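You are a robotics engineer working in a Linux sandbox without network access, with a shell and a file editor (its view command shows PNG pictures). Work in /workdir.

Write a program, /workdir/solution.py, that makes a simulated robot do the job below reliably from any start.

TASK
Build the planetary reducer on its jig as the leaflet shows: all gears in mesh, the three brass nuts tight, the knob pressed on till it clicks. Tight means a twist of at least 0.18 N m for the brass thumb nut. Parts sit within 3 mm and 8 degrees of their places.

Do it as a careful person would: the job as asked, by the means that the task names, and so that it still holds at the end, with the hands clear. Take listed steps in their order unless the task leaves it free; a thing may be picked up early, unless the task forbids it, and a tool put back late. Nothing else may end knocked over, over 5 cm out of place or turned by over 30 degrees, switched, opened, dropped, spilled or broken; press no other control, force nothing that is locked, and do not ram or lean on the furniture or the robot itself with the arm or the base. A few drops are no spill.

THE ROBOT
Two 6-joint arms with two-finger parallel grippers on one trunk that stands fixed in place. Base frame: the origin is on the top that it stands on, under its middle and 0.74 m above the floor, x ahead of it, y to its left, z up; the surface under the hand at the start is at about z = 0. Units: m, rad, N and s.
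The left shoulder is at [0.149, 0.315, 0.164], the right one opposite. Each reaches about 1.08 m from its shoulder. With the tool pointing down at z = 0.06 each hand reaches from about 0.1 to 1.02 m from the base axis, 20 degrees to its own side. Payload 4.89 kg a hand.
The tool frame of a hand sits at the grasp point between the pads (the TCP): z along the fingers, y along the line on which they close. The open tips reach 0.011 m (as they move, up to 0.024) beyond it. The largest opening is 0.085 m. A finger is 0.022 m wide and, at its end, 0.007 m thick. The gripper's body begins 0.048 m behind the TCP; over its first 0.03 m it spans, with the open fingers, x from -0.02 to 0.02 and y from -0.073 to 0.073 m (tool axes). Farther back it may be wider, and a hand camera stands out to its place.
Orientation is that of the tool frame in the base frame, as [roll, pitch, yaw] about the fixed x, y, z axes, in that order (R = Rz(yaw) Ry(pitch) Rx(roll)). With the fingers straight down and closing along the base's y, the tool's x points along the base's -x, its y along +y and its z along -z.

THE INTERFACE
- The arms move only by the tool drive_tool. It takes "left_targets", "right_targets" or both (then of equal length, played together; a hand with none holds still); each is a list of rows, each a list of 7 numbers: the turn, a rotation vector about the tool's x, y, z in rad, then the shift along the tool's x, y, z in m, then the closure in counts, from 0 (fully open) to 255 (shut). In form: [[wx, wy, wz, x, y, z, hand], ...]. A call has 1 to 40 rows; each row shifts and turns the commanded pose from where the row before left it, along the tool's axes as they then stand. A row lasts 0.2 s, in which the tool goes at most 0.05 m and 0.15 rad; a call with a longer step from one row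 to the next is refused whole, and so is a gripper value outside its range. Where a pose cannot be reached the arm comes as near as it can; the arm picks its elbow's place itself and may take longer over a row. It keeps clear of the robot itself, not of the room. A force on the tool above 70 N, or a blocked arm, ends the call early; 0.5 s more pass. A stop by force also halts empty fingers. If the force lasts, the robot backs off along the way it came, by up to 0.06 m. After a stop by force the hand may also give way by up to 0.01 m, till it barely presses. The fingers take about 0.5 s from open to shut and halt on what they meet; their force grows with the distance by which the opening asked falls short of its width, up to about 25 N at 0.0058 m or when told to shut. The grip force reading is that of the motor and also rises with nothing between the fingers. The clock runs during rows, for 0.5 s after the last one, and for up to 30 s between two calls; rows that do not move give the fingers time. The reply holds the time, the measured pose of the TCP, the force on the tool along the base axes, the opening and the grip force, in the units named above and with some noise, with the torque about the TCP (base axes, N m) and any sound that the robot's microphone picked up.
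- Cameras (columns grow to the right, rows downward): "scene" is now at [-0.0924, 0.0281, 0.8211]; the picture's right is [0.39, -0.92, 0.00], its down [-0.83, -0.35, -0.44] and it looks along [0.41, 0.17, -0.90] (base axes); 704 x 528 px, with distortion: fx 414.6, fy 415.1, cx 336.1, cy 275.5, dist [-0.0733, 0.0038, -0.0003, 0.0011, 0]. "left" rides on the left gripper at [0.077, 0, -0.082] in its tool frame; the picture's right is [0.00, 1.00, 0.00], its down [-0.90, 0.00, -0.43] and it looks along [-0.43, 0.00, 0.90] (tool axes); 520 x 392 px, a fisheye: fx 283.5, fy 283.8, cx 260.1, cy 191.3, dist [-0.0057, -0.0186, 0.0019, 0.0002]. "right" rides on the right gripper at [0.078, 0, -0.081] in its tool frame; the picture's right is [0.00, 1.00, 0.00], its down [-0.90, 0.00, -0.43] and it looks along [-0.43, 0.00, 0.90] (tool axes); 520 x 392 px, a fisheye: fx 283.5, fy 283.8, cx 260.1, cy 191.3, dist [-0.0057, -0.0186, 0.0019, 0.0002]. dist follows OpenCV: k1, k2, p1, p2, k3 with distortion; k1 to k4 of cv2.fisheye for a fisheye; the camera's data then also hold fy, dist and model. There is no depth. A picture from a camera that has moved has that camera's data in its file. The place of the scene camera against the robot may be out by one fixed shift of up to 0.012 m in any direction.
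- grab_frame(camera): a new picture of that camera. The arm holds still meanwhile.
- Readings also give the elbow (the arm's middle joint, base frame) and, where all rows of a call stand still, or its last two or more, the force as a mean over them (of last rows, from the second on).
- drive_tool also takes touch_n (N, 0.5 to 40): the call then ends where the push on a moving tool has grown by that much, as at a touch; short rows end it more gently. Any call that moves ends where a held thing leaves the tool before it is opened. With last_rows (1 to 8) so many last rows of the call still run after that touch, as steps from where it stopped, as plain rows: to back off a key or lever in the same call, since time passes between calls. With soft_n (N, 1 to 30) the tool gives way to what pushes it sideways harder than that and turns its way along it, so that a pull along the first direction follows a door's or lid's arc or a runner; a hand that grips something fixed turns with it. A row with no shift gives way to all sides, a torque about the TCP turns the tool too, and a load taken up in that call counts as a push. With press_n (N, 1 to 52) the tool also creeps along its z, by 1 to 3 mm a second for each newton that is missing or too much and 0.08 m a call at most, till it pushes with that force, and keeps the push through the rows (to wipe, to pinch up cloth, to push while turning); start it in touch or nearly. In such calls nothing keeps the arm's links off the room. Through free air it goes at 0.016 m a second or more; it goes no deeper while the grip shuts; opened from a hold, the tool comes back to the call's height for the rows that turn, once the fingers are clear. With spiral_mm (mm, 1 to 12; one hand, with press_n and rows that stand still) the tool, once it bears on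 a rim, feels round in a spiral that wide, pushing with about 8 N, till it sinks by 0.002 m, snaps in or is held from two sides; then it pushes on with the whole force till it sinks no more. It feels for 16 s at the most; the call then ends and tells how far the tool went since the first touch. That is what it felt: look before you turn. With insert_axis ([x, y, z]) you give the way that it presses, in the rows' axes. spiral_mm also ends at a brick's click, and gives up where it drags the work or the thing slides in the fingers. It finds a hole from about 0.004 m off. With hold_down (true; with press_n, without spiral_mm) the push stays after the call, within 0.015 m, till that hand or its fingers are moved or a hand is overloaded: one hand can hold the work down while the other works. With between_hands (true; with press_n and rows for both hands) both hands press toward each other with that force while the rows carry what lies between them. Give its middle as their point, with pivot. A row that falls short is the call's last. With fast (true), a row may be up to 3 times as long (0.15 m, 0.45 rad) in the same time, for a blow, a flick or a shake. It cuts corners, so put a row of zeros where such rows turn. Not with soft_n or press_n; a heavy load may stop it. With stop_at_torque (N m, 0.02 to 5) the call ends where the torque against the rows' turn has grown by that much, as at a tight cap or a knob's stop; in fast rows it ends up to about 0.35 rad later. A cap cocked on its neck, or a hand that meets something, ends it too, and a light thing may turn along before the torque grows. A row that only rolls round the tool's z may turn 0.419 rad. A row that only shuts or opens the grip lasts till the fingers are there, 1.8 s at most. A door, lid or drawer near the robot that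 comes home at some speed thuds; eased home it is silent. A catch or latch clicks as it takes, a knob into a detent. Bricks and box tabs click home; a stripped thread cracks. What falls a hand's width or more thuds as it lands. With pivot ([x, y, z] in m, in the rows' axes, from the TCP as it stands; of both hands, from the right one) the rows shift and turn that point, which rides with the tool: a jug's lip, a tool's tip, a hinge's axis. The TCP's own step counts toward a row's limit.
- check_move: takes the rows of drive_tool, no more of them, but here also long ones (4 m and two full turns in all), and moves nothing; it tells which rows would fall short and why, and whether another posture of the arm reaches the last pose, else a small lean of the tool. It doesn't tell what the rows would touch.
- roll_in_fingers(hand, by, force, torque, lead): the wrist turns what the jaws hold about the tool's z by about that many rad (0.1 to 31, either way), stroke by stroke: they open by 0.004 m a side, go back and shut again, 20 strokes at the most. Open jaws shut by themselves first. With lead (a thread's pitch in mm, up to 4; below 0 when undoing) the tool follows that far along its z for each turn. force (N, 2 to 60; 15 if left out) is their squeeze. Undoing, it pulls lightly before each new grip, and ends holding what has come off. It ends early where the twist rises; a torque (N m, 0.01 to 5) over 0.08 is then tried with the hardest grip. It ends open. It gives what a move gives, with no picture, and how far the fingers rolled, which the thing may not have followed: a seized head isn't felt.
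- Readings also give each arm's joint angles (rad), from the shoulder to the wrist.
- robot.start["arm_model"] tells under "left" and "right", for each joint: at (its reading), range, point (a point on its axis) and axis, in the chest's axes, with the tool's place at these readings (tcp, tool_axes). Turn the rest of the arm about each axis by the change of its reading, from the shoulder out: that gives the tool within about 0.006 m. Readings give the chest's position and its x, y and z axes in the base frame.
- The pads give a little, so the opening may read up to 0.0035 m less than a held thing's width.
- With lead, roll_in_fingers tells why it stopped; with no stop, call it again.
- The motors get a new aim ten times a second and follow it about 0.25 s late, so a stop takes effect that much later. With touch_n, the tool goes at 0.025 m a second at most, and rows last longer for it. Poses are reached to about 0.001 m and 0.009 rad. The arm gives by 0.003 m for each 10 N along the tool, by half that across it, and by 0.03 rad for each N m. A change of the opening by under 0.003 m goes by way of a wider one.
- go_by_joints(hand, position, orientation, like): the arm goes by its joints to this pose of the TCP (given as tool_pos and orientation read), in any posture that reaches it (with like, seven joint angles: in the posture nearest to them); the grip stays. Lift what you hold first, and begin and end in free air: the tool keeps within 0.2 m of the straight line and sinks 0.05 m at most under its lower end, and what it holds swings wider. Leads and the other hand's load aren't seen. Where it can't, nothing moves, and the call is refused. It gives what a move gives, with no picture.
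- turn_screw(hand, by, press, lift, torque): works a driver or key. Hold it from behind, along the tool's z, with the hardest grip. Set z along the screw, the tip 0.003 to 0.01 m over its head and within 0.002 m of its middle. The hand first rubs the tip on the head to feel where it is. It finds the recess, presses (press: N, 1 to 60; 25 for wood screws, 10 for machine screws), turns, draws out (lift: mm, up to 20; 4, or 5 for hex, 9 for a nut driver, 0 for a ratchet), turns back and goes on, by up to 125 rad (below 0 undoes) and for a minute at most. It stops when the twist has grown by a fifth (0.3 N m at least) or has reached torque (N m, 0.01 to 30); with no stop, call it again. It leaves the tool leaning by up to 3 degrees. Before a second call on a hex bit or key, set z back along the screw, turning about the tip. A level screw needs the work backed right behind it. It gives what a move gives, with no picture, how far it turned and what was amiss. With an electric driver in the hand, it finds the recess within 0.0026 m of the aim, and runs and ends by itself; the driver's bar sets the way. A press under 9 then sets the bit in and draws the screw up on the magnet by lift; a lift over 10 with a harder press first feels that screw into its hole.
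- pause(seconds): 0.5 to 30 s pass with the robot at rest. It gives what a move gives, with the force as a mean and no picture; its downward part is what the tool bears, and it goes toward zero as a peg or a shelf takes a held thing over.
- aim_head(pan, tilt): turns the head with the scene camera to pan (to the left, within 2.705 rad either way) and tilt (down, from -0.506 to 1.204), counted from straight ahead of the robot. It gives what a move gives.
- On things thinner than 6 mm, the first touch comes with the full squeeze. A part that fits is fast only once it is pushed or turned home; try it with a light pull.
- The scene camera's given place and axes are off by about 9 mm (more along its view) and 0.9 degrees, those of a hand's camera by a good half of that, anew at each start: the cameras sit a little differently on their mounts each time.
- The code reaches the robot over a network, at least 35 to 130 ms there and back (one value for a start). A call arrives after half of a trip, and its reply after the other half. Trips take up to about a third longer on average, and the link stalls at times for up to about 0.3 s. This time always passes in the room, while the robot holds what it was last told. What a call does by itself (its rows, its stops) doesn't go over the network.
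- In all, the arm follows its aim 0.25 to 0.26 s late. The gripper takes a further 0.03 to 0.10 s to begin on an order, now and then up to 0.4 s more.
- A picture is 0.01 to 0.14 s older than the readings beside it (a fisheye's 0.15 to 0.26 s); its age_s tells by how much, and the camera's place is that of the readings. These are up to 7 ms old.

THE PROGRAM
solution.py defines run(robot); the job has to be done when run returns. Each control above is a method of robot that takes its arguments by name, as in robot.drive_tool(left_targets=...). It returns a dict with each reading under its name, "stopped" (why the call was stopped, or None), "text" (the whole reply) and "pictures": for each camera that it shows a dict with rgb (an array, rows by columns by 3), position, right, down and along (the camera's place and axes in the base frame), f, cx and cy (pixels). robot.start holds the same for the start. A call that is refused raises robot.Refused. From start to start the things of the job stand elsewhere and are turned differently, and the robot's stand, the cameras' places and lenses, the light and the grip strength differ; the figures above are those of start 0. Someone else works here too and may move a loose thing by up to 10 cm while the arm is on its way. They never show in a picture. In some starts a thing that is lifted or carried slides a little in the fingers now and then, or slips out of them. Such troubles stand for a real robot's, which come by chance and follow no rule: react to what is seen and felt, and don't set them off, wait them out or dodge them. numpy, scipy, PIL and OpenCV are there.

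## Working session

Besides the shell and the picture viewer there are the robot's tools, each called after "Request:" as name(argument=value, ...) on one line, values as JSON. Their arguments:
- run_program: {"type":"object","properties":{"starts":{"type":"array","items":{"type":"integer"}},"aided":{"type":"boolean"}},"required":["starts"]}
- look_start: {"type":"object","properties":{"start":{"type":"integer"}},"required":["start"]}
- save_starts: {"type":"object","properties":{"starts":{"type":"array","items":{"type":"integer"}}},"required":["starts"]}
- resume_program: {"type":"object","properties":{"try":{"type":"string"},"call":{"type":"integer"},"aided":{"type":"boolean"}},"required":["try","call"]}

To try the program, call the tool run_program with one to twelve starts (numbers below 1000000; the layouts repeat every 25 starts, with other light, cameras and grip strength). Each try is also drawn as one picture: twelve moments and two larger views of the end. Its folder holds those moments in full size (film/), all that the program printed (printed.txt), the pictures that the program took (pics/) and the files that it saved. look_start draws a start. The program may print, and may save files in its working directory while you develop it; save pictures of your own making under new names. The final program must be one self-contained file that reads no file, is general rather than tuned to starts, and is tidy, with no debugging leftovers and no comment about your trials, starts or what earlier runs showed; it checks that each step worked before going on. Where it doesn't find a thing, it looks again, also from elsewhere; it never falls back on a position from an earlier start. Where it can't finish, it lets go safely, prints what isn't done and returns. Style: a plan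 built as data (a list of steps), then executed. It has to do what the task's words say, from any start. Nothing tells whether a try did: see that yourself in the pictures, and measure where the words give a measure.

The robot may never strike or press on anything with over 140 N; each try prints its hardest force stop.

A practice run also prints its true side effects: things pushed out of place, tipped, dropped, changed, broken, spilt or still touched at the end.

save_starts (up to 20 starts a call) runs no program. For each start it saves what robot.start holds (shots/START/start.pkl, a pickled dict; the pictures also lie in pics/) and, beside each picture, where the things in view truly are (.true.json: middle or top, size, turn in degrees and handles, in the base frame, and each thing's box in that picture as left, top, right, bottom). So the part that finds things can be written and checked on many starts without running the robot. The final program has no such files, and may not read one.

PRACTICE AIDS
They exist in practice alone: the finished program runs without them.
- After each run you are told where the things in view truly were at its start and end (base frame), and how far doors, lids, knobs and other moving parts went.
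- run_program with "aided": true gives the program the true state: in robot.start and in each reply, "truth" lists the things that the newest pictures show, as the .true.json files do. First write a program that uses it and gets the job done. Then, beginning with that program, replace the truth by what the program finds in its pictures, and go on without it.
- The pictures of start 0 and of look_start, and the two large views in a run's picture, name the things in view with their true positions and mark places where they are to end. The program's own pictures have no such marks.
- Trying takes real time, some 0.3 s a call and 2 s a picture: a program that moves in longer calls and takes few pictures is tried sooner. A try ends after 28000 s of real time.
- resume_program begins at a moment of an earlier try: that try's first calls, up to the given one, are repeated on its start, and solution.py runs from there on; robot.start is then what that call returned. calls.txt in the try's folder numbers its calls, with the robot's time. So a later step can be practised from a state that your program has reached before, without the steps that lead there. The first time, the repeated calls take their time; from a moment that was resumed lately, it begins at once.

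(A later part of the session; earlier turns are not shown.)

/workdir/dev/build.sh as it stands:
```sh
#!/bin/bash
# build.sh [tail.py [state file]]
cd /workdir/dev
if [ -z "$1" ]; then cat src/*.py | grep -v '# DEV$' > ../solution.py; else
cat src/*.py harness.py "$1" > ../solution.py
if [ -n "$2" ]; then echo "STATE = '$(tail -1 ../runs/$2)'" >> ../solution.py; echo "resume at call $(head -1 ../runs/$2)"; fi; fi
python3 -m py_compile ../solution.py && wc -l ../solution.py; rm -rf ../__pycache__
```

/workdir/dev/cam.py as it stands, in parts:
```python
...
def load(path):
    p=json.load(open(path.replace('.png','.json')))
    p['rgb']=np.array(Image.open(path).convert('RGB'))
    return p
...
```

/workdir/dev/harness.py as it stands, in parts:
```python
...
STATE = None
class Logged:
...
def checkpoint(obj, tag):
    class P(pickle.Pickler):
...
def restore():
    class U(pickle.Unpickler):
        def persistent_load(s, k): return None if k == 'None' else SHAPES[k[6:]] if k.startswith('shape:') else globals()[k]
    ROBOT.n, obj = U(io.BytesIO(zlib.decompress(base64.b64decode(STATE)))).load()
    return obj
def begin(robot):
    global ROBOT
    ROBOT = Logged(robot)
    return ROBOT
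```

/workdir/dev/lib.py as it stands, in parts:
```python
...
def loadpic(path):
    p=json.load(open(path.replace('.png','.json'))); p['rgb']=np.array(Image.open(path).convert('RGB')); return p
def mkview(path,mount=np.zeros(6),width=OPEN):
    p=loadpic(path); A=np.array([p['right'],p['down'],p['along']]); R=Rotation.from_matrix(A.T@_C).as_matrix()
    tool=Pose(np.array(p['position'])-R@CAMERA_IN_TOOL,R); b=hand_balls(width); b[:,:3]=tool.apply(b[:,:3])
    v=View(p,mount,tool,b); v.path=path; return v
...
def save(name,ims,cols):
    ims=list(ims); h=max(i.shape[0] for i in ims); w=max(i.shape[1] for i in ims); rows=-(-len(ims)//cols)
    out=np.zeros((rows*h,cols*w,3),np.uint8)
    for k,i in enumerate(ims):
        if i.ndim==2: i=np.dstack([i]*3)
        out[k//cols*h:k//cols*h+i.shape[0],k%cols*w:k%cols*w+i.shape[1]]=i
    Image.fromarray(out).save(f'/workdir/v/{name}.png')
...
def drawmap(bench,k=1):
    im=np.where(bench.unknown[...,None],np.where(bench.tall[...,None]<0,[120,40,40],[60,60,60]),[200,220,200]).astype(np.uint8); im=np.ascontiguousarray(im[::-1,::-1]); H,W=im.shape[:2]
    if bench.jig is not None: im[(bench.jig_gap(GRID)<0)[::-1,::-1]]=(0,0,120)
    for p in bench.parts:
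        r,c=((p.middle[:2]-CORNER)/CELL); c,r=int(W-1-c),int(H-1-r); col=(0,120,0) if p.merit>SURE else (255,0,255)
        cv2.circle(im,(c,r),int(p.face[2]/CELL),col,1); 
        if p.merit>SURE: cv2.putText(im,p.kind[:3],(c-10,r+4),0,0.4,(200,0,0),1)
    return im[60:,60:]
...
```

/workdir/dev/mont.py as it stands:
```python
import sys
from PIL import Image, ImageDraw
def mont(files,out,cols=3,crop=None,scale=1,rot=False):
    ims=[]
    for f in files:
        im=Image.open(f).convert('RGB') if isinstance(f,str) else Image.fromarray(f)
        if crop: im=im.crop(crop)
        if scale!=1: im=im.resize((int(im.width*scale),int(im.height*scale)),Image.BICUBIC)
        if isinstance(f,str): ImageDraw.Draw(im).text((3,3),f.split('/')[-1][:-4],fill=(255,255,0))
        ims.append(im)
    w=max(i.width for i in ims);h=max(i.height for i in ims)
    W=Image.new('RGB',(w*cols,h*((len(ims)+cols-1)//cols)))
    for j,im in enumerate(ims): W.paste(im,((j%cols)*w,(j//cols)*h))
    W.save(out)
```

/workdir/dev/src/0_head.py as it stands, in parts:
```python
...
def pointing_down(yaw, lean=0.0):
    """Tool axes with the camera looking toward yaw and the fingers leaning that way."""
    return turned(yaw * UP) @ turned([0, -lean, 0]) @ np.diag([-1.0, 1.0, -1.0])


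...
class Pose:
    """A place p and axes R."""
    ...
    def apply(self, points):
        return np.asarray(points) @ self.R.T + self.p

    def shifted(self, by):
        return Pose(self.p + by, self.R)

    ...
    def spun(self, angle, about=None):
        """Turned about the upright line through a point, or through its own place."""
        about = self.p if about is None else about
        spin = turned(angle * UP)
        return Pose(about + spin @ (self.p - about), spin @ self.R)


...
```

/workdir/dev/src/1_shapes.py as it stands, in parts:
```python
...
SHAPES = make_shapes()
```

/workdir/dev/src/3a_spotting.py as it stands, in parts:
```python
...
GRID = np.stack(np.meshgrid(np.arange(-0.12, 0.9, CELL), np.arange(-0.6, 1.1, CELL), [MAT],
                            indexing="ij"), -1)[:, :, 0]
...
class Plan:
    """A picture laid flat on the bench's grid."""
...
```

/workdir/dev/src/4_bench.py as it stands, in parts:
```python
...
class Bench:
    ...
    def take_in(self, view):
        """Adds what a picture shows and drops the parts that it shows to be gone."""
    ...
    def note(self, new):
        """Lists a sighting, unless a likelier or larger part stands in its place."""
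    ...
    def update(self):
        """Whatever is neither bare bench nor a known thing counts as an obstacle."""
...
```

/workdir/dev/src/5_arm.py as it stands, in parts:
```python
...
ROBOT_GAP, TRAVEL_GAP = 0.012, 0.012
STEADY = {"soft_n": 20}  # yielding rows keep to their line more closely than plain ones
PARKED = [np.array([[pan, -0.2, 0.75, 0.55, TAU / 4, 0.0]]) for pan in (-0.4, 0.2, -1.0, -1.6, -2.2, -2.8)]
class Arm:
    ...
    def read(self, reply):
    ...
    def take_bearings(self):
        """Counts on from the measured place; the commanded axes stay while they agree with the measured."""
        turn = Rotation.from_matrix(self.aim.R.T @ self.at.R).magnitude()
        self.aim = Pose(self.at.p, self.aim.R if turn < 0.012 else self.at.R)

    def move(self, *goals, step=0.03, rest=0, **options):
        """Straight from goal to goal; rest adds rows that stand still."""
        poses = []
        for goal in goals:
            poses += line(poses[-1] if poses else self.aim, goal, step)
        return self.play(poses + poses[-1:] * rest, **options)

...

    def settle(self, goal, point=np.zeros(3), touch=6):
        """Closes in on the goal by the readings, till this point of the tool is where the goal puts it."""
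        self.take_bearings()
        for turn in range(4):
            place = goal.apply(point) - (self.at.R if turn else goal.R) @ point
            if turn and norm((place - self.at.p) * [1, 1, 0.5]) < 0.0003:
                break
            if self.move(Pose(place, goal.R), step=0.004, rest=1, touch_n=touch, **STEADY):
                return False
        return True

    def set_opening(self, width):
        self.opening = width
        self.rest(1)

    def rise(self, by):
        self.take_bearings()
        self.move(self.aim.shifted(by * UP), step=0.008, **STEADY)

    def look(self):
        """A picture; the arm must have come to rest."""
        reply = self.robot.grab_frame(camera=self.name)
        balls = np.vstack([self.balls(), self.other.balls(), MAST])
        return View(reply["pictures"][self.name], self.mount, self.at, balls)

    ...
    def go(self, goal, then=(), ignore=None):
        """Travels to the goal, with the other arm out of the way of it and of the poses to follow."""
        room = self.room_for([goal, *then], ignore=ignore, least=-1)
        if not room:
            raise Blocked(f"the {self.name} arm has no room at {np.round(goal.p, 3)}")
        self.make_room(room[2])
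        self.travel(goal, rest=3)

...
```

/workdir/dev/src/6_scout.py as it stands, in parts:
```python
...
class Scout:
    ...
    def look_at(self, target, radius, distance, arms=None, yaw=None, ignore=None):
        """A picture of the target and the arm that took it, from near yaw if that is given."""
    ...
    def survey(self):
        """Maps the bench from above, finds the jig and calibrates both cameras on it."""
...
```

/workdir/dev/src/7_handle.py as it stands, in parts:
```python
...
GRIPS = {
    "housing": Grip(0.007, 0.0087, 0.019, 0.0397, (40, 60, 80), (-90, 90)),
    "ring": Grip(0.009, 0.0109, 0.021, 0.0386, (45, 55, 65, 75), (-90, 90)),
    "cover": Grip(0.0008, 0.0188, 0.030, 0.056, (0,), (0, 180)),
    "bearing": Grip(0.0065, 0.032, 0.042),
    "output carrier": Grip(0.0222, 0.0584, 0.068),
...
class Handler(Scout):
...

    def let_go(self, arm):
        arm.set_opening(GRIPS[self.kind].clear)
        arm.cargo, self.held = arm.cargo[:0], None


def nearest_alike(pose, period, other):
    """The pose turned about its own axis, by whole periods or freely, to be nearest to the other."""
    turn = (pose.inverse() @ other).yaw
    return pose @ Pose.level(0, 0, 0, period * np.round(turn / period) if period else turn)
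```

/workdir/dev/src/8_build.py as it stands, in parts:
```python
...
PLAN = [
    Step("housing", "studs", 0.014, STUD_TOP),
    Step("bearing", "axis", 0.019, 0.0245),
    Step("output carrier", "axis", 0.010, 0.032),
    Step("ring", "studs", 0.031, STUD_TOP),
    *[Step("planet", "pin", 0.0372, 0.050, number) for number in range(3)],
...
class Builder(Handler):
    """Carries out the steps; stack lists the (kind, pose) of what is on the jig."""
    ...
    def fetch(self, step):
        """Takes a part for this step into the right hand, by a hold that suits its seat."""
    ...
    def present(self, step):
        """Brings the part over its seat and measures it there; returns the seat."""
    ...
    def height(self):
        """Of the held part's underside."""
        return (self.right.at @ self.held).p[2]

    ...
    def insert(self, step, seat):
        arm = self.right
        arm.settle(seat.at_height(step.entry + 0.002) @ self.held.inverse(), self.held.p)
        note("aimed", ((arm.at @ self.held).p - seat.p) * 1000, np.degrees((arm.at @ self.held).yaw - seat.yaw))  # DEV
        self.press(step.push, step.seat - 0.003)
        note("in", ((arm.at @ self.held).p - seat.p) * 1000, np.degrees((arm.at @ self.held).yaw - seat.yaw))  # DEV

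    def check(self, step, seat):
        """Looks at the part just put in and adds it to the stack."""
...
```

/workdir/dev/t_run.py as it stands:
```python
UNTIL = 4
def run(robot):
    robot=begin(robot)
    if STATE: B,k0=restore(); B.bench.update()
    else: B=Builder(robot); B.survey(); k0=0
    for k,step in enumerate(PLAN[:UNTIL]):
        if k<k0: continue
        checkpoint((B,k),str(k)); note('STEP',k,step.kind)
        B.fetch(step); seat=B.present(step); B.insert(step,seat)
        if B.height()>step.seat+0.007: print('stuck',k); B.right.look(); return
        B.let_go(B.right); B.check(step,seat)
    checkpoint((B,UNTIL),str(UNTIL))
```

```bash
cd /workdir/dev; cat > /tmp/n.py <<'EOF'
from lib import *
D=pickle.load(open('/workdir/runs/013_start7/noise.pkl','rb'))
import itertools
for tag,g in itertools.groupby(D,key=lambda d:d[0]):
    g=list(g); P=np.array([d[3] for d in g])*1000; A=np.array([d[1] for d in g])*1000
    print(tag)
    for i in range(3): print('   frac',np.round(P[:,i]%1,1),' at-round(aim)',np.round(P[:,i]-np.round(A[:,i]),1))
EOF
./py /tmp/n.py
```

```text
plain
   frac [0.4 0.9 0.7 0.9 0.  0.9 0.  0.8 0.6 0.5]  at-round(aim) [-2.6 -1.1 -1.3 -0.1 -1.  -1.1 -1.  -0.2 -0.4 -1.5]
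   frac [0.  0.2 0.2 0.7 0.4 0.8 0.9 0.4 0.8 0.8]  at-round(aim) [-1.  -1.8 -1.8 -0.3 -0.6 -0.2 -1.1 -0.6  0.8 -0.2]
   frac [0.9 0.8 0.7 0.2 0.8 0.2 0.4 0.5 0.8 0.3]  at-round(aim) [-0.1 -0.2 -0.3 -0.8 -0.2  0.2  0.4 -0.5 -0.2 -0.7]
soft
   frac [0.3 0.4 0.5 0.4 0.7 0.2 0.5 0.2 0.2 0.5]  at-round(aim) [-0.7 -0.6 -0.5 -1.6 -1.3 -0.8 -0.5 -0.8 -0.8 -0.5]
   frac [0.5 0.5 0.6 0.6 0.9 0.8 0.1 0.7 0.3 0.7]  at-round(aim) [-0.5 -0.5 -0.4 -0.4 -0.1 -0.2  0.1 -0.3  0.3  0.7]
   frac [0.9 0.7 0.6 0.8 0.3 0.5 0.  0.9 0.8 0. ]  at-round(aim) [-0.1 -0.3  0.6 -0.2  0.3 -0.5  0.  -0.1 -0.2  0. ]
touch
   frac [0.4 0.6 0.2 0.  0.1 0.4 0.4 0.9 0.4 0.2]  at-round(aim) [-0.6 -0.4 -0.8 -1.   0.1 -0.6 -0.6 -0.1 -1.6 -1.8]
   frac [0.1 0.  0.  0.9 0.8 0.5 0.2 0.6 0.4 0.3]  at-round(aim) [ 0.1  0.   0.  -0.1 -0.2  0.5  0.2  0.6  0.4  0.3]
   frac [0.5 0.4 0.6 0.4 0.6 0.5 0.7 0.3 0.3 0.2]  at-round(aim) [-0.5 -0.6 -0.4 -0.6 -0.4 -0.5 -0.3 -0.7 -0.7 -0.8]
torque
   frac [0.  0.5 0.5 0.5 0.4 0.5 0.9 0.2 0.3 0.9]  at-round(aim) [-1.  -0.5 -0.5 -0.5 -0.6 -1.5 -0.1 -1.8 -0.7 -1.1]
   frac [0.2 0.4 0.6 0.9 0.  0.6 0.2 0.  0.3 0.4]  at-round(aim) [ 0.2  0.4  0.6  0.9  1.  -0.4  0.2  0.  -0.7  0.4]
   frac [0.3 0.4 0.5 0.  0.1 0.5 0.4 0.5 0.4 0.4]  at-round(aim) [ 0.3 -0.6 -0.5 -1.   0.1  0.5 -0.6 -0.5 -0.6  0.4]
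plain
   frac [0.5 0.2 0.3 0.3 0.5 0.3 0.1 0.8 0.2 0.6]  at-round(aim) [-0.5 -0.8 -0.7  0.3 -0.5 -0.7 -1.9 -1.2 -0.8 -0.4]
   frac [0.9 0.3 0.3 0.  0.3 0.9 0.5 0.1 0.2 0.5]  at-round(aim) [-1.1 -0.7 -0.7 -1.  -0.7 -0.1 -0.5  0.1 -0.8 -1.5]
   frac [0.2 0.3 0.8 0.8 0.7 0.2 0.4 0.4 0.9 0.9]  at-round(aim) [ 0.2  0.3 -0.2  0.8 -0.3  0.2 -1.6 -1.6 -1.1 -1.1]
press
   frac [0.4 0.1 0.8 0.2 0.7 0.2 0.  0.3]  at-round(aim) [-0.6 -0.9 -0.2 -0.8 -0.3  0.2  0.  -0.7]
   frac [0.4 0.7 0.2 0.1 0.7 0.5 0.6 0.7]  at-round(aim) [-0.6 -1.3 -0.8 -0.9 -1.3 -0.5 -1.4 -1.3]
   frac [0.8 0.8 0.2 0.8 0.4 0.4 0.3 0. ]  at-round(aim) [-0.2 -0.2  0.2 -0.2  0.4  0.4  0.3  0. ]
```

```bash
cd /workdir/dev; cat > t_noise.py <<'EOF'
def run(robot):
    robot=begin(robot)
    S,k=restore(); S.bench.update()
    A=S.right; J=S.bench.jig
    A.set_opening(0.02)
    P=Pose(J.p+[0.0,0.0,0.2],pointing_down(1.3)); A.go(P)
    for tag,o in (('soft',{'soft_n':10}),('press',{'press_n':1}),('press+soft',{'press_n':1,'soft_n':10}),('press+touch',{'press_n':1,'touch_n':10}),('fast',{'fast':True})):
        E=[]; p0=A.at.p; y0=A.at.yaw
        try:
            for i in range(10):
                A.move(A.aim.shifted([0.0002,0,0]).spun(0.002),rest=1,**o); E.append(np.r_[(A.at.p-p0)*1000,np.degrees(A.at.yaw-y0)])
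        except Blocked as e: print(tag,e); continue
        E=np.array(E); print(tag); print(np.round(E.T,1))
EOF
./build.sh t_noise.py 014_start7/state_0.b64
```

```text
resume at call 32
1458 ../solution.py
```

Request:
resume_program(try="014_start7", call=32)

```text
start 7: the program ran to its end; ended at 156 s after 53 calls; force stops 0; side effects: none; picture: runs/015_start7/film.png
truly, at the start (base frame, m): bearing housing middle [0.419, 0.248, 0.009], turned 155.0 degrees; ball bearing middle [0.188, 0.145, 0.007], turned -128.0 degrees; output carrier middle [0.109, 0.036, 0.019], turned 161.0 degrees; middle carrier middle [0.358, -0.304, 0.015], turned -1.0 degrees; sun gear middle [0.435, 0.088, 0.017], turned -108.0 degrees; reducer cover middle [0.422, -0.183, 0.004], turned 135.0 degrees; ring gear middle [0.533, 0.439, 0.01], turned -83.0 degrees; planet gear middle [0.388, 0.007, 0.006], turned -36.0 degrees; planet gear middle [0.313, -0.17, 0.006], turned -161.0 degrees; planet gear middle [0.457, 0.008, 0.006], turned 124.0 degrees; ring gear middle [0.282, 0.417, 0.01], turned -108.0 degrees; planet gear middle [0.255, -0.168, 0.006], turned 66.0 degrees; planet gear middle [0.428, -0.293, 0.006], turned 10.0 degrees; planet gear middle [0.246, -0.271, 0.006], turned -4.0 degrees; input knob middle [0.182, -0.062, 0.009], turned -138.0 degrees; brass thumb nut middle [0.297, 0.177, 0.008], turned -95.0 degrees
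truly, at the end (base frame, m): bearing housing middle [0.419, 0.248, 0.009], turned 155.0 degrees; ball bearing middle [0.188, 0.145, 0.007], turned -128.0 degrees; output carrier middle [0.109, 0.036, 0.019], turned 161.0 degrees; middle carrier middle [0.358, -0.304, 0.015], turned -1.0 degrees; sun gear middle [0.435, 0.088, 0.017], turned -108.0 degrees; reducer cover middle [0.422, -0.183, 0.004], turned 135.0 degrees; ring gear middle [0.533, 0.439, 0.01], turned -83.0 degrees; planet gear middle [0.388, 0.007, 0.006], turned -36.0 degrees; planet gear middle [0.313, -0.17, 0.006], turned -161.0 degrees; planet gear middle [0.457, 0.008, 0.006], turned 124.0 degrees; ring gear middle [0.282, 0.417, 0.01], turned -108.0 degrees; planet gear middle [0.255, -0.168, 0.006], turned 66.0 degrees; planet gear middle [0.246, -0.271, 0.006], turned -4.0 degrees; input knob middle [0.182, -0.062, 0.009], turned -138.0 degrees; brass thumb nut middle [0.297, 0.177, 0.008], turned -95.0 degrees; brass thumb nut middle [0.18, 0.044, 0.008], turned -95.0 degrees
soft
[[ 0.   0.9  0.9  0.9  1.   1.   1.9  1.9  1.9  1.9]
 [ 0.  -0.1 -0.1 -0.1  0.4  0.4  0.3  0.3  0.3  0.3]
 [ 0.  -0.2 -0.2 -0.2 -0.2 -0.2 -0.2 -0.2 -0.2 -0.3]
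 [ 0.5  0.5  0.5  0.5  1.   1.   1.   1.   1.   1.5]]
press
[[ 0.1  1.1  0.9  1.2  0.8  0.8  2.   2.   2.   1.9]
 [-0.1 -0.1 -0.4 -0.1 -0.1 -0.1 -0.5 -0.3 -0.3 -0.3]
 [-1.  -1.  -2.3 -3.3 -4.2 -4.1 -5.2 -6.3 -7.2 -7.2]
 [ 0.   0.   0.   0.5  0.5  0.5  0.5  0.5  1.   1. ]]
press+soft
[[ 1.3  1.   1.   1.   1.   1.9  2.   1.9  2.   1.9]
 [ 0.   0.2 -0.1 -0.1 -0.1 -0.3 -0.2 -0.2 -0.3 -0.3]
 [-1.2 -2.1 -3.1 -3.  -4.1 -4.9 -6.2 -6.2 -7.3 -8.1]
 [ 0.   0.   0.5  0.5  0.5  0.5  0.5  1.   1.   1. ]]
press+touch
[[ 0.6  0.7  0.7  1.1  1.1  2.   2.   2.2  1.9  1.9]
 [ 0.1 -0.1 -0.1 -0.1 -0.2 -0.3 -0.1 -0.1 -0.3 -0.2]
 [-1.1 -2.2 -2.2 -3.2 -4.5 -4.4 -5.5 -6.5 -7.6 -7.5]
 [ 0.   0.   0.5  0.5  0.5  0.5  1.   1.   1.   1. ]]
fast
[[ 0.   1.   1.   1.   0.9  2.   2.   2.   2.   2. ]
 [ 0.  -1.1 -1.1 -1.1  0.1 -0.2 -0.2 -0.2 -0.2 -0.2]
 [ 0.  -1.1 -1.1 -1.1 -0.1 -0.1 -0.1 -0.1 -0.1 -0.1]
 [ 0.   0.5  0.5  0.5  0.5  1.   1.   1.   1.   1. ]]
```

```bash
cd /workdir/dev
python3 - <<'EOF'
p='src/5_arm.py'; s=open(p).read()
old=s[s.index('    def settle(self'):s.index('    def set_opening')]
new='''    def settle(self, goal, point=np.zeros(3), touch=6):
        """Closes in on the goal by the readings, till this point of the tool is where the goal puts it.

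        Tells whether it got there without a touch.
        """
        self.take_bearings()
        for turn in range(3):
            off = goal.apply(point) - (self.at.R if turn else goal.R) @ point - self.at.p
            if turn and np.abs(off).max() < 0.62 * NOTCH:
                break
            end = Pose(self.at.p + np.round(off / NOTCH) * NOTCH, goal.R)
            if self.move(end, step=0.004, rest=1, touch_n=touch, **STEADY):
                return False
        return True

'''
s=s.replace(old,new)
s=s.replace('STEADY = {','NOTCH = 0.001  # the arm comes to rest only at whole steps of this\nSTEADY = {')
open(p,'w').write(s)
EOF
./build.sh t_run.py 014_start7/state_0.b64
```

```text
resume at call 32
1462 ../solution.py
```

Request:
resume_program(try="014_start7", call=32)

```text
start 7: the program crashed; ended at 131 s after 17 calls; force stops 0; side effects: none; picture: runs/016_start7/film.png
truly, at the start (base frame, m): bearing housing middle [0.419, 0.248, 0.009], turned 155.0 degrees; ball bearing middle [0.188, 0.145, 0.007], turned -128.0 degrees; output carrier middle [0.109, 0.036, 0.019], turned 161.0 degrees; middle carrier middle [0.358, -0.304, 0.015], turned -1.0 degrees; sun gear middle [0.435, 0.088, 0.017], turned -108.0 degrees; reducer cover middle [0.422, -0.183, 0.004], turned 135.0 degrees; ring gear middle [0.533, 0.439, 0.01], turned -83.0 degrees; planet gear middle [0.388, 0.007, 0.006], turned -36.0 degrees; planet gear middle [0.313, -0.17, 0.006], turned -161.0 degrees; planet gear middle [0.457, 0.008, 0.006], turned 124.0 degrees; ring gear middle [0.282, 0.417, 0.01], turned -108.0 degrees; planet gear middle [0.255, -0.168, 0.006], turned 66.0 degrees; planet gear middle [0.428, -0.293, 0.006], turned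 10.0 degrees; planet gear middle [0.246, -0.271, 0.006], turned -4.0 degrees; input knob middle [0.182, -0.062, 0.009], turned -138.0 degrees; brass thumb nut middle [0.297, 0.177, 0.008], turned -95.0 degrees
truly, at the end (base frame, m): bearing housing middle [0.391, 0.238, 0.009], turned 160.0 degrees; ball bearing middle [0.188, 0.145, 0.007], turned -128.0 degrees; output carrier middle [0.109, 0.036, 0.019], turned 161.0 degrees; middle carrier middle [0.358, -0.304, 0.015], turned -1.0 degrees; sun gear middle [0.435, 0.088, 0.017], turned -108.0 degrees; reducer cover middle [0.422, -0.183, 0.004], turned 135.0 degrees; ring gear middle [0.533, 0.439, 0.01], turned -83.0 degrees; planet gear middle [0.388, 0.007, 0.006], turned -36.0 degrees; planet gear middle [0.313, -0.17, 0.006], turned -161.0 degrees; planet gear middle [0.457, 0.008, 0.006], turned 124.0 degrees; ring gear middle [0.282, 0.417, 0.01], turned -108.0 degrees; planet gear middle [0.255, -0.168, 0.006], turned 66.0 degrees; planet gear middle [0.428, -0.293, 0.006], turned 10.0 degrees; planet gear middle [0.246, -0.271, 0.006], turned -4.0 degrees; input knob middle [0.182, -0.062, 0.009], turned -138.0 degrees; brass thumb nut middle [0.297, 0.177, 0.008], turned -95.0 degrees
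Traceback (most recent call last):
  File "solution.py", line 1458, in run
    B.fetch(step); seat=B.present(step); B.insert(step,seat)
                        ~~~~~~~~~^^^^^^
  File "solution.py", line 1372, in present
    arm.go(over @ self.held.inverse(), [seat @ self.held.inverse()], self.bench.jig)
    ~~~~~~^^^^^^^^^^^^^^^^^^^^^^^^^^^^^^^^^^^^^^^^^^^^^^^^^^^^^^^^^^^^^^^^^^^^^^^^^^
  File "solution.py", line 994, in go
    self.travel(goal, rest=3)
    ~~~~~~~~~~~^^^^^^^^^^^^^^
  File "solution.py", line 945, in travel
    self.play(poses + poses[-1:] * rest)
    ~~~~~~~~~^^^^^^^^^^^^^^^^^^^^^^^^^^^
  File "solution.py", line 838, in play
    raise Slipped("the part slipped out of the fingers")
<run_path>.Slipped: the part slipped out of the fingers
```

```bash
cd /workdir/dev; ./lg 016 'grip housing' 200 | grep -E '#|P[0-9]' | cut -c1-170
```

```text
 # grip housing 0.0083 [ 0.6113 39.2218 30.6613] [ 0. 39.7 31.279]
 # in hand 0.85187465 [ 0.0939 -0.3848 0.0826] [-0.0244 -0.1454 -0.3215]
 # in hand 0.85403633 [-0.0039 -0.3342 0.1897] [-0.0303 -0.2873 -0.2978]
```

```bash
cd /workdir/dev; ./lg 016 'grip housing' 200 | cut -c1-330; ls ../runs/016_start7/film ../runs/016_start7/pics | tr '\n' ' '
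```

```text
 # grip housing 0.0083 [ 0.6113 39.2218 30.6613] [ 0. 39.7 31.279]
46 t127.9 {6 S} p[385.9 237.7 75.4] o[0.1 115.2] F[0.3 -0.4 -1.6] T[-0.02 0.01 0.03] w0.0083 
47 t128.9 {2} p[385.9 237.8 75.8] o[0.1 115.2] F[0.03 0.11 -1.61] T[-0.06 0.07 0.01] w0.0083 
 # in hand 0.85187465 [ 0.0939 -0.3848 0.0826] [-0.0244 -0.1454 -0.3215]
 # in hand 0.85403633 [-0.0039 -0.3342 0.1897] [-0.0303 -0.2873 -0.2978]
49 t131.3 {23} p[379.6 201.7 107.0] o[0.3 138.6] F[0.4 -0.3 0.0] T[-0.04 0.03 -0.02] w0.0004 stopped in row 7: the held thing left the tool
../runs/016_start7/film: 00_95s.png 01_101s.png 02_101s.png 03_109s.png 04_109s.png 05_116s.png 06_116s.png 07_123s.png 08_123s.png 09_131s.png 10_131s.png 11_131s.png  ../runs/016_start7/pics: 044_left.json 044_left.png 049_right.json 049_right.png 053_right.json 053_right.png 064_right.json 064_right.png 
```

```bash
cd /workdir/dev; cat >> src/7_handle.py <<'EOF'
EOF
python3 - <<'EOF'
p='src/7_handle.py'; s=open(p).read()
s=s.replace('''    def let_go(self, arm):
        arm.set_opening(GRIPS[self.kind].clear)
        arm.cargo, self.held = arm.cargo[:0], None
''','''    def let_go(self, arm):
        arm.set_opening(GRIPS[self.kind].clear)
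        arm.cargo, self.held = arm.cargo[:0], None

    def look_for_dropped(self, arm):
        """Looks over the bench below the hand that lost its part."""
        below = (arm.at @ self.held).p * [1, 1, 0]
        self.let_go(arm)
        arm.rise(max(0.01, 0.16 - arm.at.p[2]))
        self.bench.take_in(self.look_at(below, 0.05, 0.28, [arm])[1])
''')
open(p,'w').write(s)
EOF
cat > t_run.py <<'EOF'
UNTIL = 4
def run(robot):
    robot=begin(robot)
    if STATE: B,k0=restore(); B.bench.update()
    else: B=Builder(robot); B.survey(); k0=0
    for k,step in enumerate(PLAN[:UNTIL]):
        if k<k0: continue
        checkpoint((B,k),str(k)); note('STEP',k,step.kind)
        for attempt in range(3):
            try:
                B.fetch(step); seat=B.present(step); checkpoint((B,k,seat),f'{k}p'); B.insert(step,seat); break
            except Trouble as e:
                print(k,e); note('TROUBLE',e)
                if isinstance(e,Slipped): B.look_for_dropped(B.right)
                elif B.held: return
        else: return
        if B.height()>step.seat+0.007: print('stuck',k); B.right.look(); return
        B.let_go(B.right); B.check(step,seat)
    checkpoint((B,UNTIL),str(UNTIL))
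EOF
./build.sh t_run.py 014_start7/state_0.b64
```

```text
resume at call 32
1476 ../solution.py
```

Request:
resume_program(try="014_start7", call=32)

```text
start 7: the program crashed; ended at 2095 s after 636 calls; force stops 2, the hardest at 90 N; side effects: pg leaflet is still touched; picture: runs/017_start7/film.png
truly, at the start (base frame, m): bearing housing middle [0.419, 0.248, 0.009], turned 155.0 degrees; ball bearing middle [0.188, 0.145, 0.007], turned -128.0 degrees; output carrier middle [0.109, 0.036, 0.019], turned 161.0 degrees; middle carrier middle [0.358, -0.304, 0.015], turned -1.0 degrees; sun gear middle [0.435, 0.088, 0.017], turned -108.0 degrees; reducer cover middle [0.422, -0.183, 0.004], turned 135.0 degrees; ring gear middle [0.533, 0.439, 0.01], turned -83.0 degrees; planet gear middle [0.388, 0.007, 0.006], turned -36.0 degrees; planet gear middle [0.313, -0.17, 0.006], turned -161.0 degrees; planet gear middle [0.457, 0.008, 0.006], turned 124.0 degrees; ring gear middle [0.282, 0.417, 0.01], turned -108.0 degrees; planet gear middle [0.255, -0.168, 0.006], turned 66.0 degrees; planet gear middle [0.428, -0.293, 0.006], turned 10.0 degrees; planet gear middle [0.246, -0.271, 0.006], turned -4.0 degrees; input knob middle [0.182, -0.062, 0.009], turned -138.0 degrees; brass thumb nut middle [0.297, 0.177, 0.008], turned -95.0 degrees
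truly, at the end (base frame, m): bearing housing middle [0.301, 0.08, 0.023], turned -90.0 degrees; ball bearing middle [0.293, 0.08, 0.025], turned -100.0 degrees; output carrier middle [0.103, 0.103, 0.018], turned 167.0 degrees; middle carrier middle [0.358, -0.304, 0.015], turned -1.0 degrees; sun gear middle [0.435, 0.088, 0.017], turned -108.0 degrees; ring gear middle [0.533, 0.439, 0.01], turned -83.0 degrees; planet gear middle [0.388, 0.007, 0.006], turned -36.0 degrees; planet gear middle [0.457, 0.008, 0.006], turned 124.0 degrees; ring gear middle [0.282, 0.417, 0.01], turned -108.0 degrees; planet gear middle [0.428, -0.293, 0.006], turned 10.0 degrees; planet gear middle [0.246, -0.271, 0.006], turned -4.0 degrees; brass thumb nut middle [0.297, 0.177, 0.008], turned -95.0 degrees; brass thumb nut middle [0.18, 0.044, 0.008], turned -95.0 degrees; brass thumb nut middle [0.287, -0.013, 0.008], turned -140.0 degrees; reducer leaflet middle [0.639, 0.137, 0.133], turned -90.0 degrees; parts block middle [0.283, 0.28, 0.015], turned -90.0 degrees
0 the part slipped out of the fingers
2 no output carrier was found
2 the part slipped out of the fingers
Traceback (most recent call last):
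  File "solution.py", line 1467, in run
    B.fetch(step); seat=B.present(step); checkpoint((B,k,seat),f'{k}p'); B.insert(step,seat); break
    ~~~~~~~^^^^^^
  File "solution.py", line 1359, in fetch
    arm, part, seats = self.right, self.find(step.kind), self.seats(step)
                                   ~~~~~~~~~^^^^^^^^^^^
  File "solution.py", line 1145, in find
    _, view = self.look_at(part.middle, SHAPES[kind].radius, 0.17, yaw=yaw, ignore=part)
              ~~~~~~~~~~~~^^^^^^^^^^^^^^^^^^^^^^^^^^^^^^^^^^^^^^^^^^^^^^^^^^^^^^^^^^^^^^
  File "solution.py", line 1049, in look_at
    view = arm.look_from(pose, sights)
  File "solution.py", line 983, in look_from
    self.travel(pose, rest=3)
    ~~~~~~~~~~~^^^^^^^^^^^^^^
  File "solution.py", line 945, in travel
    self.play(poses + poses[-1:] * rest)
    ~~~~~~~~~^^^^^^^^^^^^^^^^^^^^^^^^^^^
  File "solution.py", line 838, in play
    raise Slipped("the part slipped out of the fingers")
<run_path>.Slipped: the part slipped out of the fingers

During handling of the above exception, another exception occurred:

Traceback (most recent call last):
  File "solution.py", line 1470, in run
    if isinstance(e,Slipped): B.look_for_dropped(B.right)
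                              ~~~~~~~~~~~~~~~~~~^^^^^^^^^
  File "solution.py", line 1287, in look_for_dropped
    below = (arm.at @ self.held).p * [1, 1, 0]
             ~~~~~~~^~~~~~~~~~~
  File "solution.py", line 77, in __matmul__
    return Pose(self.p + self.R @ other.p, self.R @ other.R)
                                  ^^^^^^^
AttributeError: 'NoneType' object has no attribute 'p'
```

```bash
cd /workdir/dev; ./lg 017 'grip housing' 200 | grep -E '#|P[0-9]|stopped' | cut -c1-170
```

```text
 # grip housing 0.0083 [-0.786 39.8825 31.5652] [ 0. 39.7 31.279]
 # in hand 0.8818909 [ 1.1752 -0.2178 -0.0306] [-0.067 -0.1976 -1.9432]
 # in hand 0.8816677 [ 1.1399 -0.2069 -0.0042] [-0.0784 -0.2853 -1.928 ]
46 t130.5 {23} p[359.9 141.8 129.2] o[0.1 175.4] F[0.2 0.1 -0.2] T[0.01 0.01 0.0] w0.0 stopped in row 12: the held thing left the tool
 # TROUBLE the part slipped out of the fingers
 # examine housing [0.3945 0.2234 0. ] {'housing': 0.92} [0.3952 0.2229 0. ] 36.0469
 # hold merit 0.0111
 # examine housing [0.3952 0.2229 0. ] {'housing': 0.95} [0.3954 0.223 0. ] 36.0929
 # grip housing 0.0084 [-0.4901 39.6647 31.7418] [ 0. 39.7 31.279]
 # in hand 0.85907507 [ 1.4485 -0.2502 0.1886] [-0.0809 -0.1406 -1.5291]
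 # in hand 0.8779462 [ 1.2812 -0.1277 0.4151] [-0.1758 -0.3139 -1.5269]
 # in hand 0.92693233 [-0.2339 1.0496 -0.0258] [-0.0306 -0.1749 0.0453]
 # in hand 0.9245943 [-0.3068 1.0849 0.0414] [-0.03 -0.3171 0.0558]
 # checkpoint 0p
 # aimed [-0.1719 0.4542 72.8615] -0.1553
65 t165.6 {12 P3.0} p[323.3 53.9 105.3] o[-0.2 -131.5] F[-0.03 0.01 -1.47] T[-0.02 -0.03 0.01] w0.0084 
 # pressed 73.4631 [ 0.4 -0.3 -2.2]
66 t168.5 {12 P3.0} p[323.4 54.1 91.6] o[-0.2 -131.5] F[-0.04 0.16 -1.62] T[-0.07 -0.05 0.01] w0.0084 
 # pressed 59.7631 [ 0.2 -0.1 -2.4]
67 t171.5 {12 P3.0} p[323.4 53.9 78.6] o[-0.2 -131.5] F[-0.07 0.05 -1.58] T[-0.06 -0.07 0.01] w0.0084 
 # pressed 46.7631 [-0.5 -0.2 -1.5]
68 t174.4 {12 P3.0} p[323.0 54.1 65.7] o[-0.2 -131.5] F[0.01 0.04 -1.47] T[-0.05 -0.03 0.02] w0.0084 
 # pressed 33.8631 [ 0.6 0.3 -2.1]
69 t177.4 {12 P3.0} p[323.1 54.0 52.5] o[-0.2 -131.5] F[0.22 -0.02 -1.7] T[-0.04 -0.03 -0.01] w0.0084 
 # pressed 20.6631 [ 0.6 -1.1 -1.1]
70 t179.5 {8 P3.0} p[322.8 54.1 45.6] o[-0.1 -131.5] F[-0.07 -0.13 -0.7] T[0.09 -0.14 -0.02] w0.0084 
 # pressed 13.7615 [ 0.3 -0.8 1.6]
71 t180.7 {3 P3.0} p[322.7 54.0 45.6] o[-0.1 -131.5] F[0.02 -0.38 2.26] T[-0.15 0.08 -0.01] w0.0084 
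 # pressed 13.7615 [-0.3 0.1 4.6]
 # in [-0.6719 0.3542 -0.2385] -0.1553
 # check 0.9591837 [-0.5657 0.0963 -0.1923] [ 0.5942 -0.0714]
 # checkpoint 1
 # STEP 1 bearing
 # examine bearing [0.1872 0.1436 0. ] {'bearing': 0.92} [0.1863 0.1444 0. ] 0.0074
 # hold merit 0.0109
 # examine bearing [0.1863 0.1444 0. ] {'bearing': 0.95} [0.1862 0.1448 0. ] -0.0247
 # grip bearing 0.0321 [-0.1676 -0.4074 30.7012] [ 0. 0. 29.9004]
 # in hand 0.8700565 [-0.0234 0.4022 0.1225] [-0.0079 -0.2161 -2.3605]
 # in hand 0.96630543 [-1.484 0.476 1.6268] [-3.6640e-01 -2.0381e+00 1.6000e-03]
 # in hand 0.9191118 [-0.6784 0.375 -0.0151] [-0.0062 -0.1424 -0.0286]
 # in hand 0.94617283 [-1.3625 0.4323 0.5729] [-0.1907 -1.3157 0.1295]
 # checkpoint 1p
 # aimed [-0.3744 -0.1984 7.4809] 0.0538
92 t218.8 {8 P3.0} p[292.2 78.9 48.6] o[-0.5 -122.1] F[-0.09 0.06 -0.28] T[0.02 0.01 0.01] w0.0321 
 # pressed 17.7809 [ 1. -0.1 0.2]
93 t219.9 {3 P3.0} p[292.3 79.0 48.6] o[-0.5 -122.1] F[-0.6 -0.65 3.02] T[-0.04 0.03 -0.01] w0.0321 
 # pressed 17.7809 [-0.2 0.4 3.2]
 # in [-0.3744 -0.0984 -1.2191] 0.0538
 # check 0.9097761 [-0.4355 -0.1799 -1.0102] [ 0.6573 -0.0009]
 # checkpoint 2
 # STEP 2 output carrier
 # examine output carrier [0.1073 0.0348 0. ] {'output carrier': 0.1} [0.1187 0.0432 0. ] -15.7088
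 # examine output carrier [0.1067 0.0921 0. ] {'output carrier': 0.37} [0.1016 0.101 0. ] 60.0108
 # examine output carrier [0.1012 0.1014 0. ] {'output carrier': 0.31} [0.1041 0.0938 0. ] 39.9189
 # examine output carrier [0.2893 0.3721 0. ] {'output carrier': 0.17} [0.2766 0.3847 0. ] 44.4332
 # examine output carrier [0.4842 0.3948 0. ] {'output carrier': 0.22} [0.4951 0.4036 0. ] 11.629
 # examine output carrier [0.3207 0.4407 0. ] {'output carrier': 0.3} [0.3079 0.4273 0. ] -43.38
 # examine output carrier [0.474 0.4468 0. ] {'output carrier': 0.2} [0.4853 0.4573 0. ] 44.3063
 # examine output carrier [0.1428 0.4468 0. ] {'output carrier': 0.19} [0.1374 0.4597 0. ] 47.2324
 # examine output carrier [0.1232 0.3952 0. ] {'output carrier': 0.26} [0.1128 0.3826 0. ] -41.5278
 # examine output carrier [0.1274 0.4115 0. ] {'output carrier': 0.19} [0.1191 0.3997 0. ] 11.8332
 # examine output carrier [0.1297 0.4151 0. ] {'output carrier': 0.15} [0.1288 0.4082 0. ] 1.2753
 # examine output carrier [0.1312 0.3706 0. ] {'output carrier': 0.25} [0.1194 0.3655 0. ] 26.467
 # examine output carrier [0.113 0.3739 0. ] {'output carrier': 0.25} [0.1141 0.3762 0. ] -14.3691
 # examine output carrier [0.1287 0.3546 0. ] {'output carrier': 0.24} [0.1195 0.3661 0. ] 27.2305
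 # examine output carrier [0.1126 0.3702 0. ] {'output carrier': 0.22} [0.1054 0.3695 0. ] 23.2032
 # examine output carrier [-0.0645 0.1592 0. ] {'output carrier': 0.21} [-0.073 0.1485 0. ] -25.7261
 # examine output carrier [-0.0687 0.227 0. ] {'output carrier': 0.38} [-0.0768 0.2282 0. ] 24.0436
 # examine output carrier [-0.0568 0.1905 0. ] {'output carrier': 0.32} [-0.0677 0.186 0. ] 58.3772
 # examine output carrier [-0.0551 0.1192 0. ] {'output carrier': 0.13} [-0.054 0.1075 0. ] 52.4778
 # examine knob [0.0686 0.3308 0. ] {'knob': 0.16, 'output carrier': 0.08} [0.0767 0.3251 0. ] -0.0001
 # examine output carrier [0.0291 0.3572 0. ] {'output carrier': 0.23} [0.035 0.3659 0. ] 53.1356
 # examine output carrier [0.016 0.3666 0. ] {'output carrier': 0.23} [0.0255 0.37 0. ] -15.0248
 # examine output carrier [0.0128 0.3695 0. ] {'output carrier': 0.25} [0.0254 0.3698 0. ] 43.1457
 # examine output carrier [-0.0951 0.3293 0. ] {'output carrier': 0.26} [-0.1072 0.3389 0. ] -36.586
 # examine output carrier [-0.0167 0.3998 0. ] {'output carrier': 0.23} [-0.0041 0.3887 0. ] -53.7463
 # examine output carrier [-0.1021 0.3417 0. ] {'output carrier': 0.27} [-0.1101 0.3524 0. ] -57.7083
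 # examine output carrier [-0.009 0.4083 0. ] {'output carrier': 0.18} [0.0043 0.3947 0. ] 32.677
 # examine knob [0.0165 0.0606 0. ] {'knob': 0.3, 'output carrier': 0.26} [0.0273 0.0547 0. ] -0.0186
```

```bash
cd /workdir/dev; grep -n -B3 'passed its limit\|blocked\|left the tool' ../runs/017_start7/log.txt | tail -16 | sed 's/  */ /g' | cut -c1-250; grep -n 'STEP 2' -A8 ../runs/017_start7/log.txt | cut -c1-150; ls ../runs/017_start7/pics/*.png | head -16 | xargs -n1 basename | tr '\n' ' '
```

```text
19-45 pic right
20- # in hand 0.8818909 [ 1.1752 -0.2178 -0.0306] [-0.067 -0.1976 -1.9432]
21- # in hand 0.8816677 [ 1.1399 -0.2069 -0.0042] [-0.0784 -0.2853 -1.928 ]
22:46 t130.5 {right: 23} p[359.9 141.8 129.2] o[179.9 0.1 175.4] F[0.2 0.1 -0.2] T[0.01 0.01 0.0] w0.0 stopped in row 12: the held thing left the tool
--
807-661 t2073.7 {right: 9} p[217.0 -423.1 139.8] o[179.8 31.4 0.1] F[0.11 -0.02 -0.07] T[0.03 -0.03 -0.01] w0.0421 
808-662 pic right
809- # examine output carrier [ 0.1482 -0.4214 0. ] {'output carrier': 0.2} [ 0.1369 -0.4096 0. ] -0.2636
810:663 t2082.8 {right: 40} p[675.3 218.8 283.1] o[-177.1 16.6 -172.7] F[-0.9 0.8 0.5] T[-0.06 -0.08 0.01] w0.0421 stops so far: 1 the hardest at 90 N / stopped in row 34: the force on the tool passed its limit at 90 N (the readings are from after th
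811:664 t2087.2 {right: 20} p[647.3 264.5 190.4] o[-175.4 35.3 -133.4] F[-3.1 -1.4 4.4] T[-0.08 -0.14 -0.02] w0.0457 stops so far: 2 the hardest at 90 N / stopped in row 18: the force on the tool passed its limit at 74 N (the readings are from after 
--
813-666 t2092.8 {right: 11} p[633.6 302.7 133.2] o[179.7 30.3 179.6] F[-23.79 -12.74 32.69] T[-0.93 -0.32 -0.56] w0.0878 stops so far: 2 the hardest at 90 N
814-667 pic right
815- # examine output carrier [0.7024 0.3074 0. ] {'output carrier': 0.28} [0.7071 0.2993 0. ] -45.2604
816:668 t2095.3 {right: 16} p[576.7 335.6 100.3] o[177.3 22.1 -179.1] F[-8.6 1.6 2.5] T[0.04 0.0 0.01] w0.0474 stops so far: 2 the hardest at 90 N / stopped in row 6: the held thing left the tool
111:   # STEP 2 output carrier
112-98 t227.9  {right: 13} p[116.4 56.2 97.6] o[-179.9 -0.2 -112.6] F[-0.15 0.02 0.02] T[0.02 -0.01 0.01] w0.0422 
113-99 pic right
114-   # examine output carrier [0.1073 0.0348 0.    ] {'output carrier': 0.1} [0.1187 0.0432 0.    ] -15.7088
115-100 t231.5  {right: 10} p[114.9 113.3 97.4] o[-179.9 -0.2 -112.6] F[0.03 0.13 0.06] T[0.02 -0.01 -0.01] w0.0422 
116-101 pic right
117-   # examine output carrier [0.1067 0.0921 0.    ] {'output carrier': 0.37} [0.1016 0.101  0.    ] 60.0108
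118-102 t237.3  {right: 20} p[123.5 93.0 99.1] o[179.9 -0.2 157.8] F[-0.16 0.06 0.02] T[-0.02 -0.01 0.04] w0.0422 
119-103 pic right
044_left.png 049_right.png 053_right.png 061_right.png 067_right.png 070_right.png 073_right.png 080_right.png 083_right.png 097_right.png 101_right.png 104_right.png 111_right.png 113_right.png 122_right.png 125_right.png 
```

View /workdir/runs/017_start7/film.png

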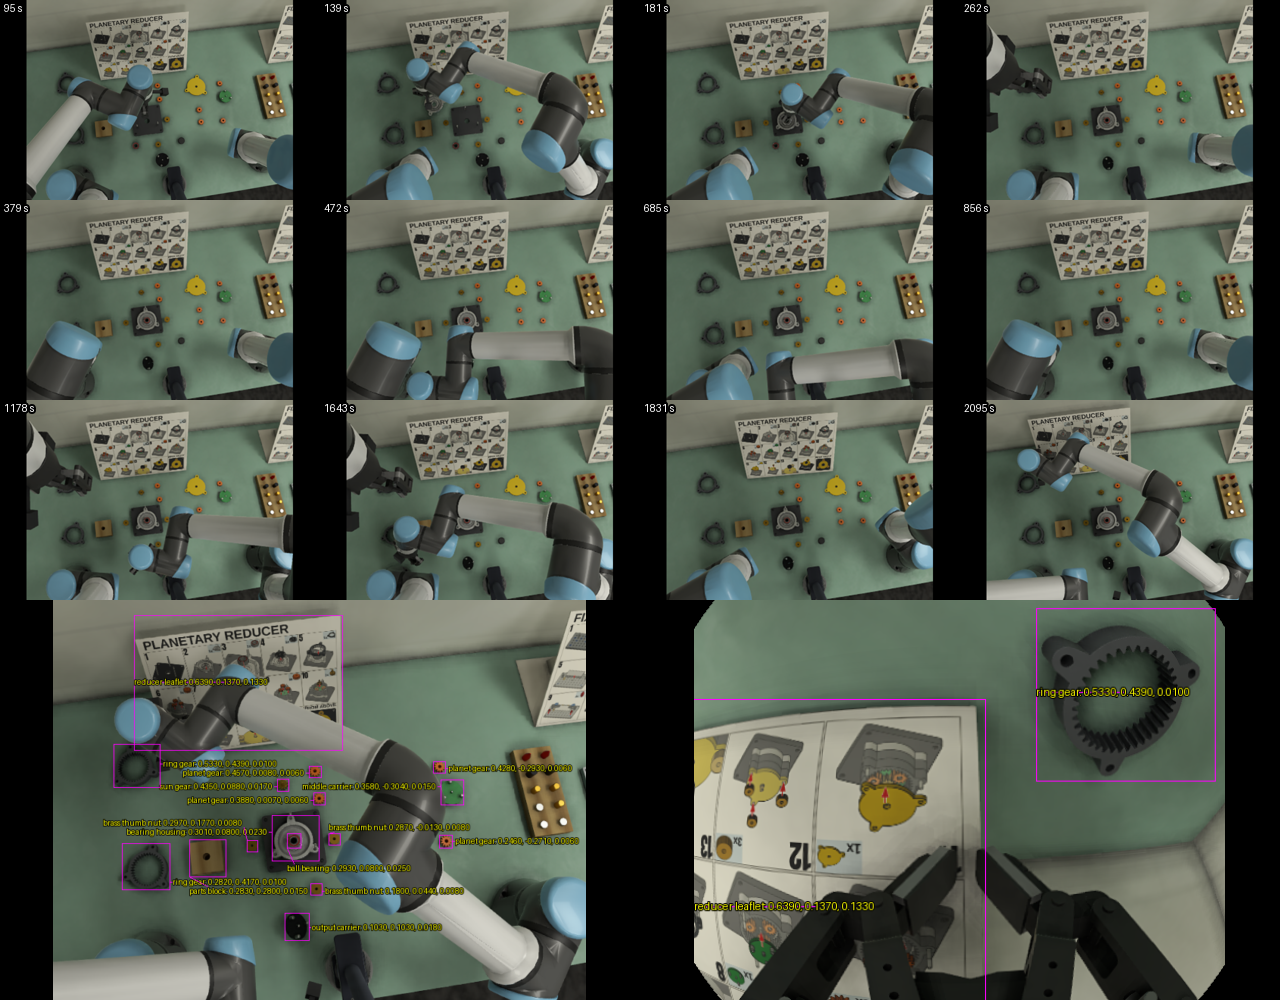

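```bash
cd /workdir/dev; cat >> lib.py <<'EOF'
def loadstate(path):
    import io,zlib,base64
    class U(pickle.Unpickler):
        def persistent_load(s,k): return None if k in('None','ROBOT') else SHAPES[k[6:]] if k.startswith('shape:') else globals()[k]
    n,obj=U(io.BytesIO(zlib.decompress(base64.b64decode(open('/workdir/runs/'+path).read().split('\n')[1])))).load()
    obj[0].bench.update(); return obj
def note(*a): pass
def pics(run,hand='right'): return sorted(glob.glob(f'/workdir/runs/{run}/pics/*_{hand}.png'))
EOF
cat > /tmp/a.py <<'EOF'
from lib import *
B,k=loadstate('017_start7/state_2.b64'); b=B.bench
P=sorted(pics('017_start7')+pics('017_start7','left')); print(len(P))
leaf=(b.tall<-0.01)&(GRID[...,0]<0.7)&(np.abs(GRID[...,1]-0.1)<0.18); ims=[drawmap(b)]; bad=[]
for p in P[12::1]:
    v=mkview(p,B.right.mount if 'right' in p else B.left.mount)
    try: pl=Plan(v)
    except Trouble: continue
    n=(cv2.erode(pl.bare.astype(np.uint8),np.ones((2,2)))>0)[leaf[pl.window]].sum()
    if n>300: bad.append((os.path.basename(p),int(n)))
print(bad[:10],len(bad))
save('a',[cv2.resize(loadpic(p)['rgb'],(390,294)) for p in (P[13],P[14],P[15])]+[cv2.resize(loadpic('/workdir/runs/017_start7/pics/'+n)['rgb'],(390,294)) for n,_ in bad[:3]],3)
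EOF
./py /tmp/a.py
```

```text
172
[('657_right.png', 780), ('659_right.png', 574), ('672_left.png', 1243), ('685_right.png', 660)] 4
```

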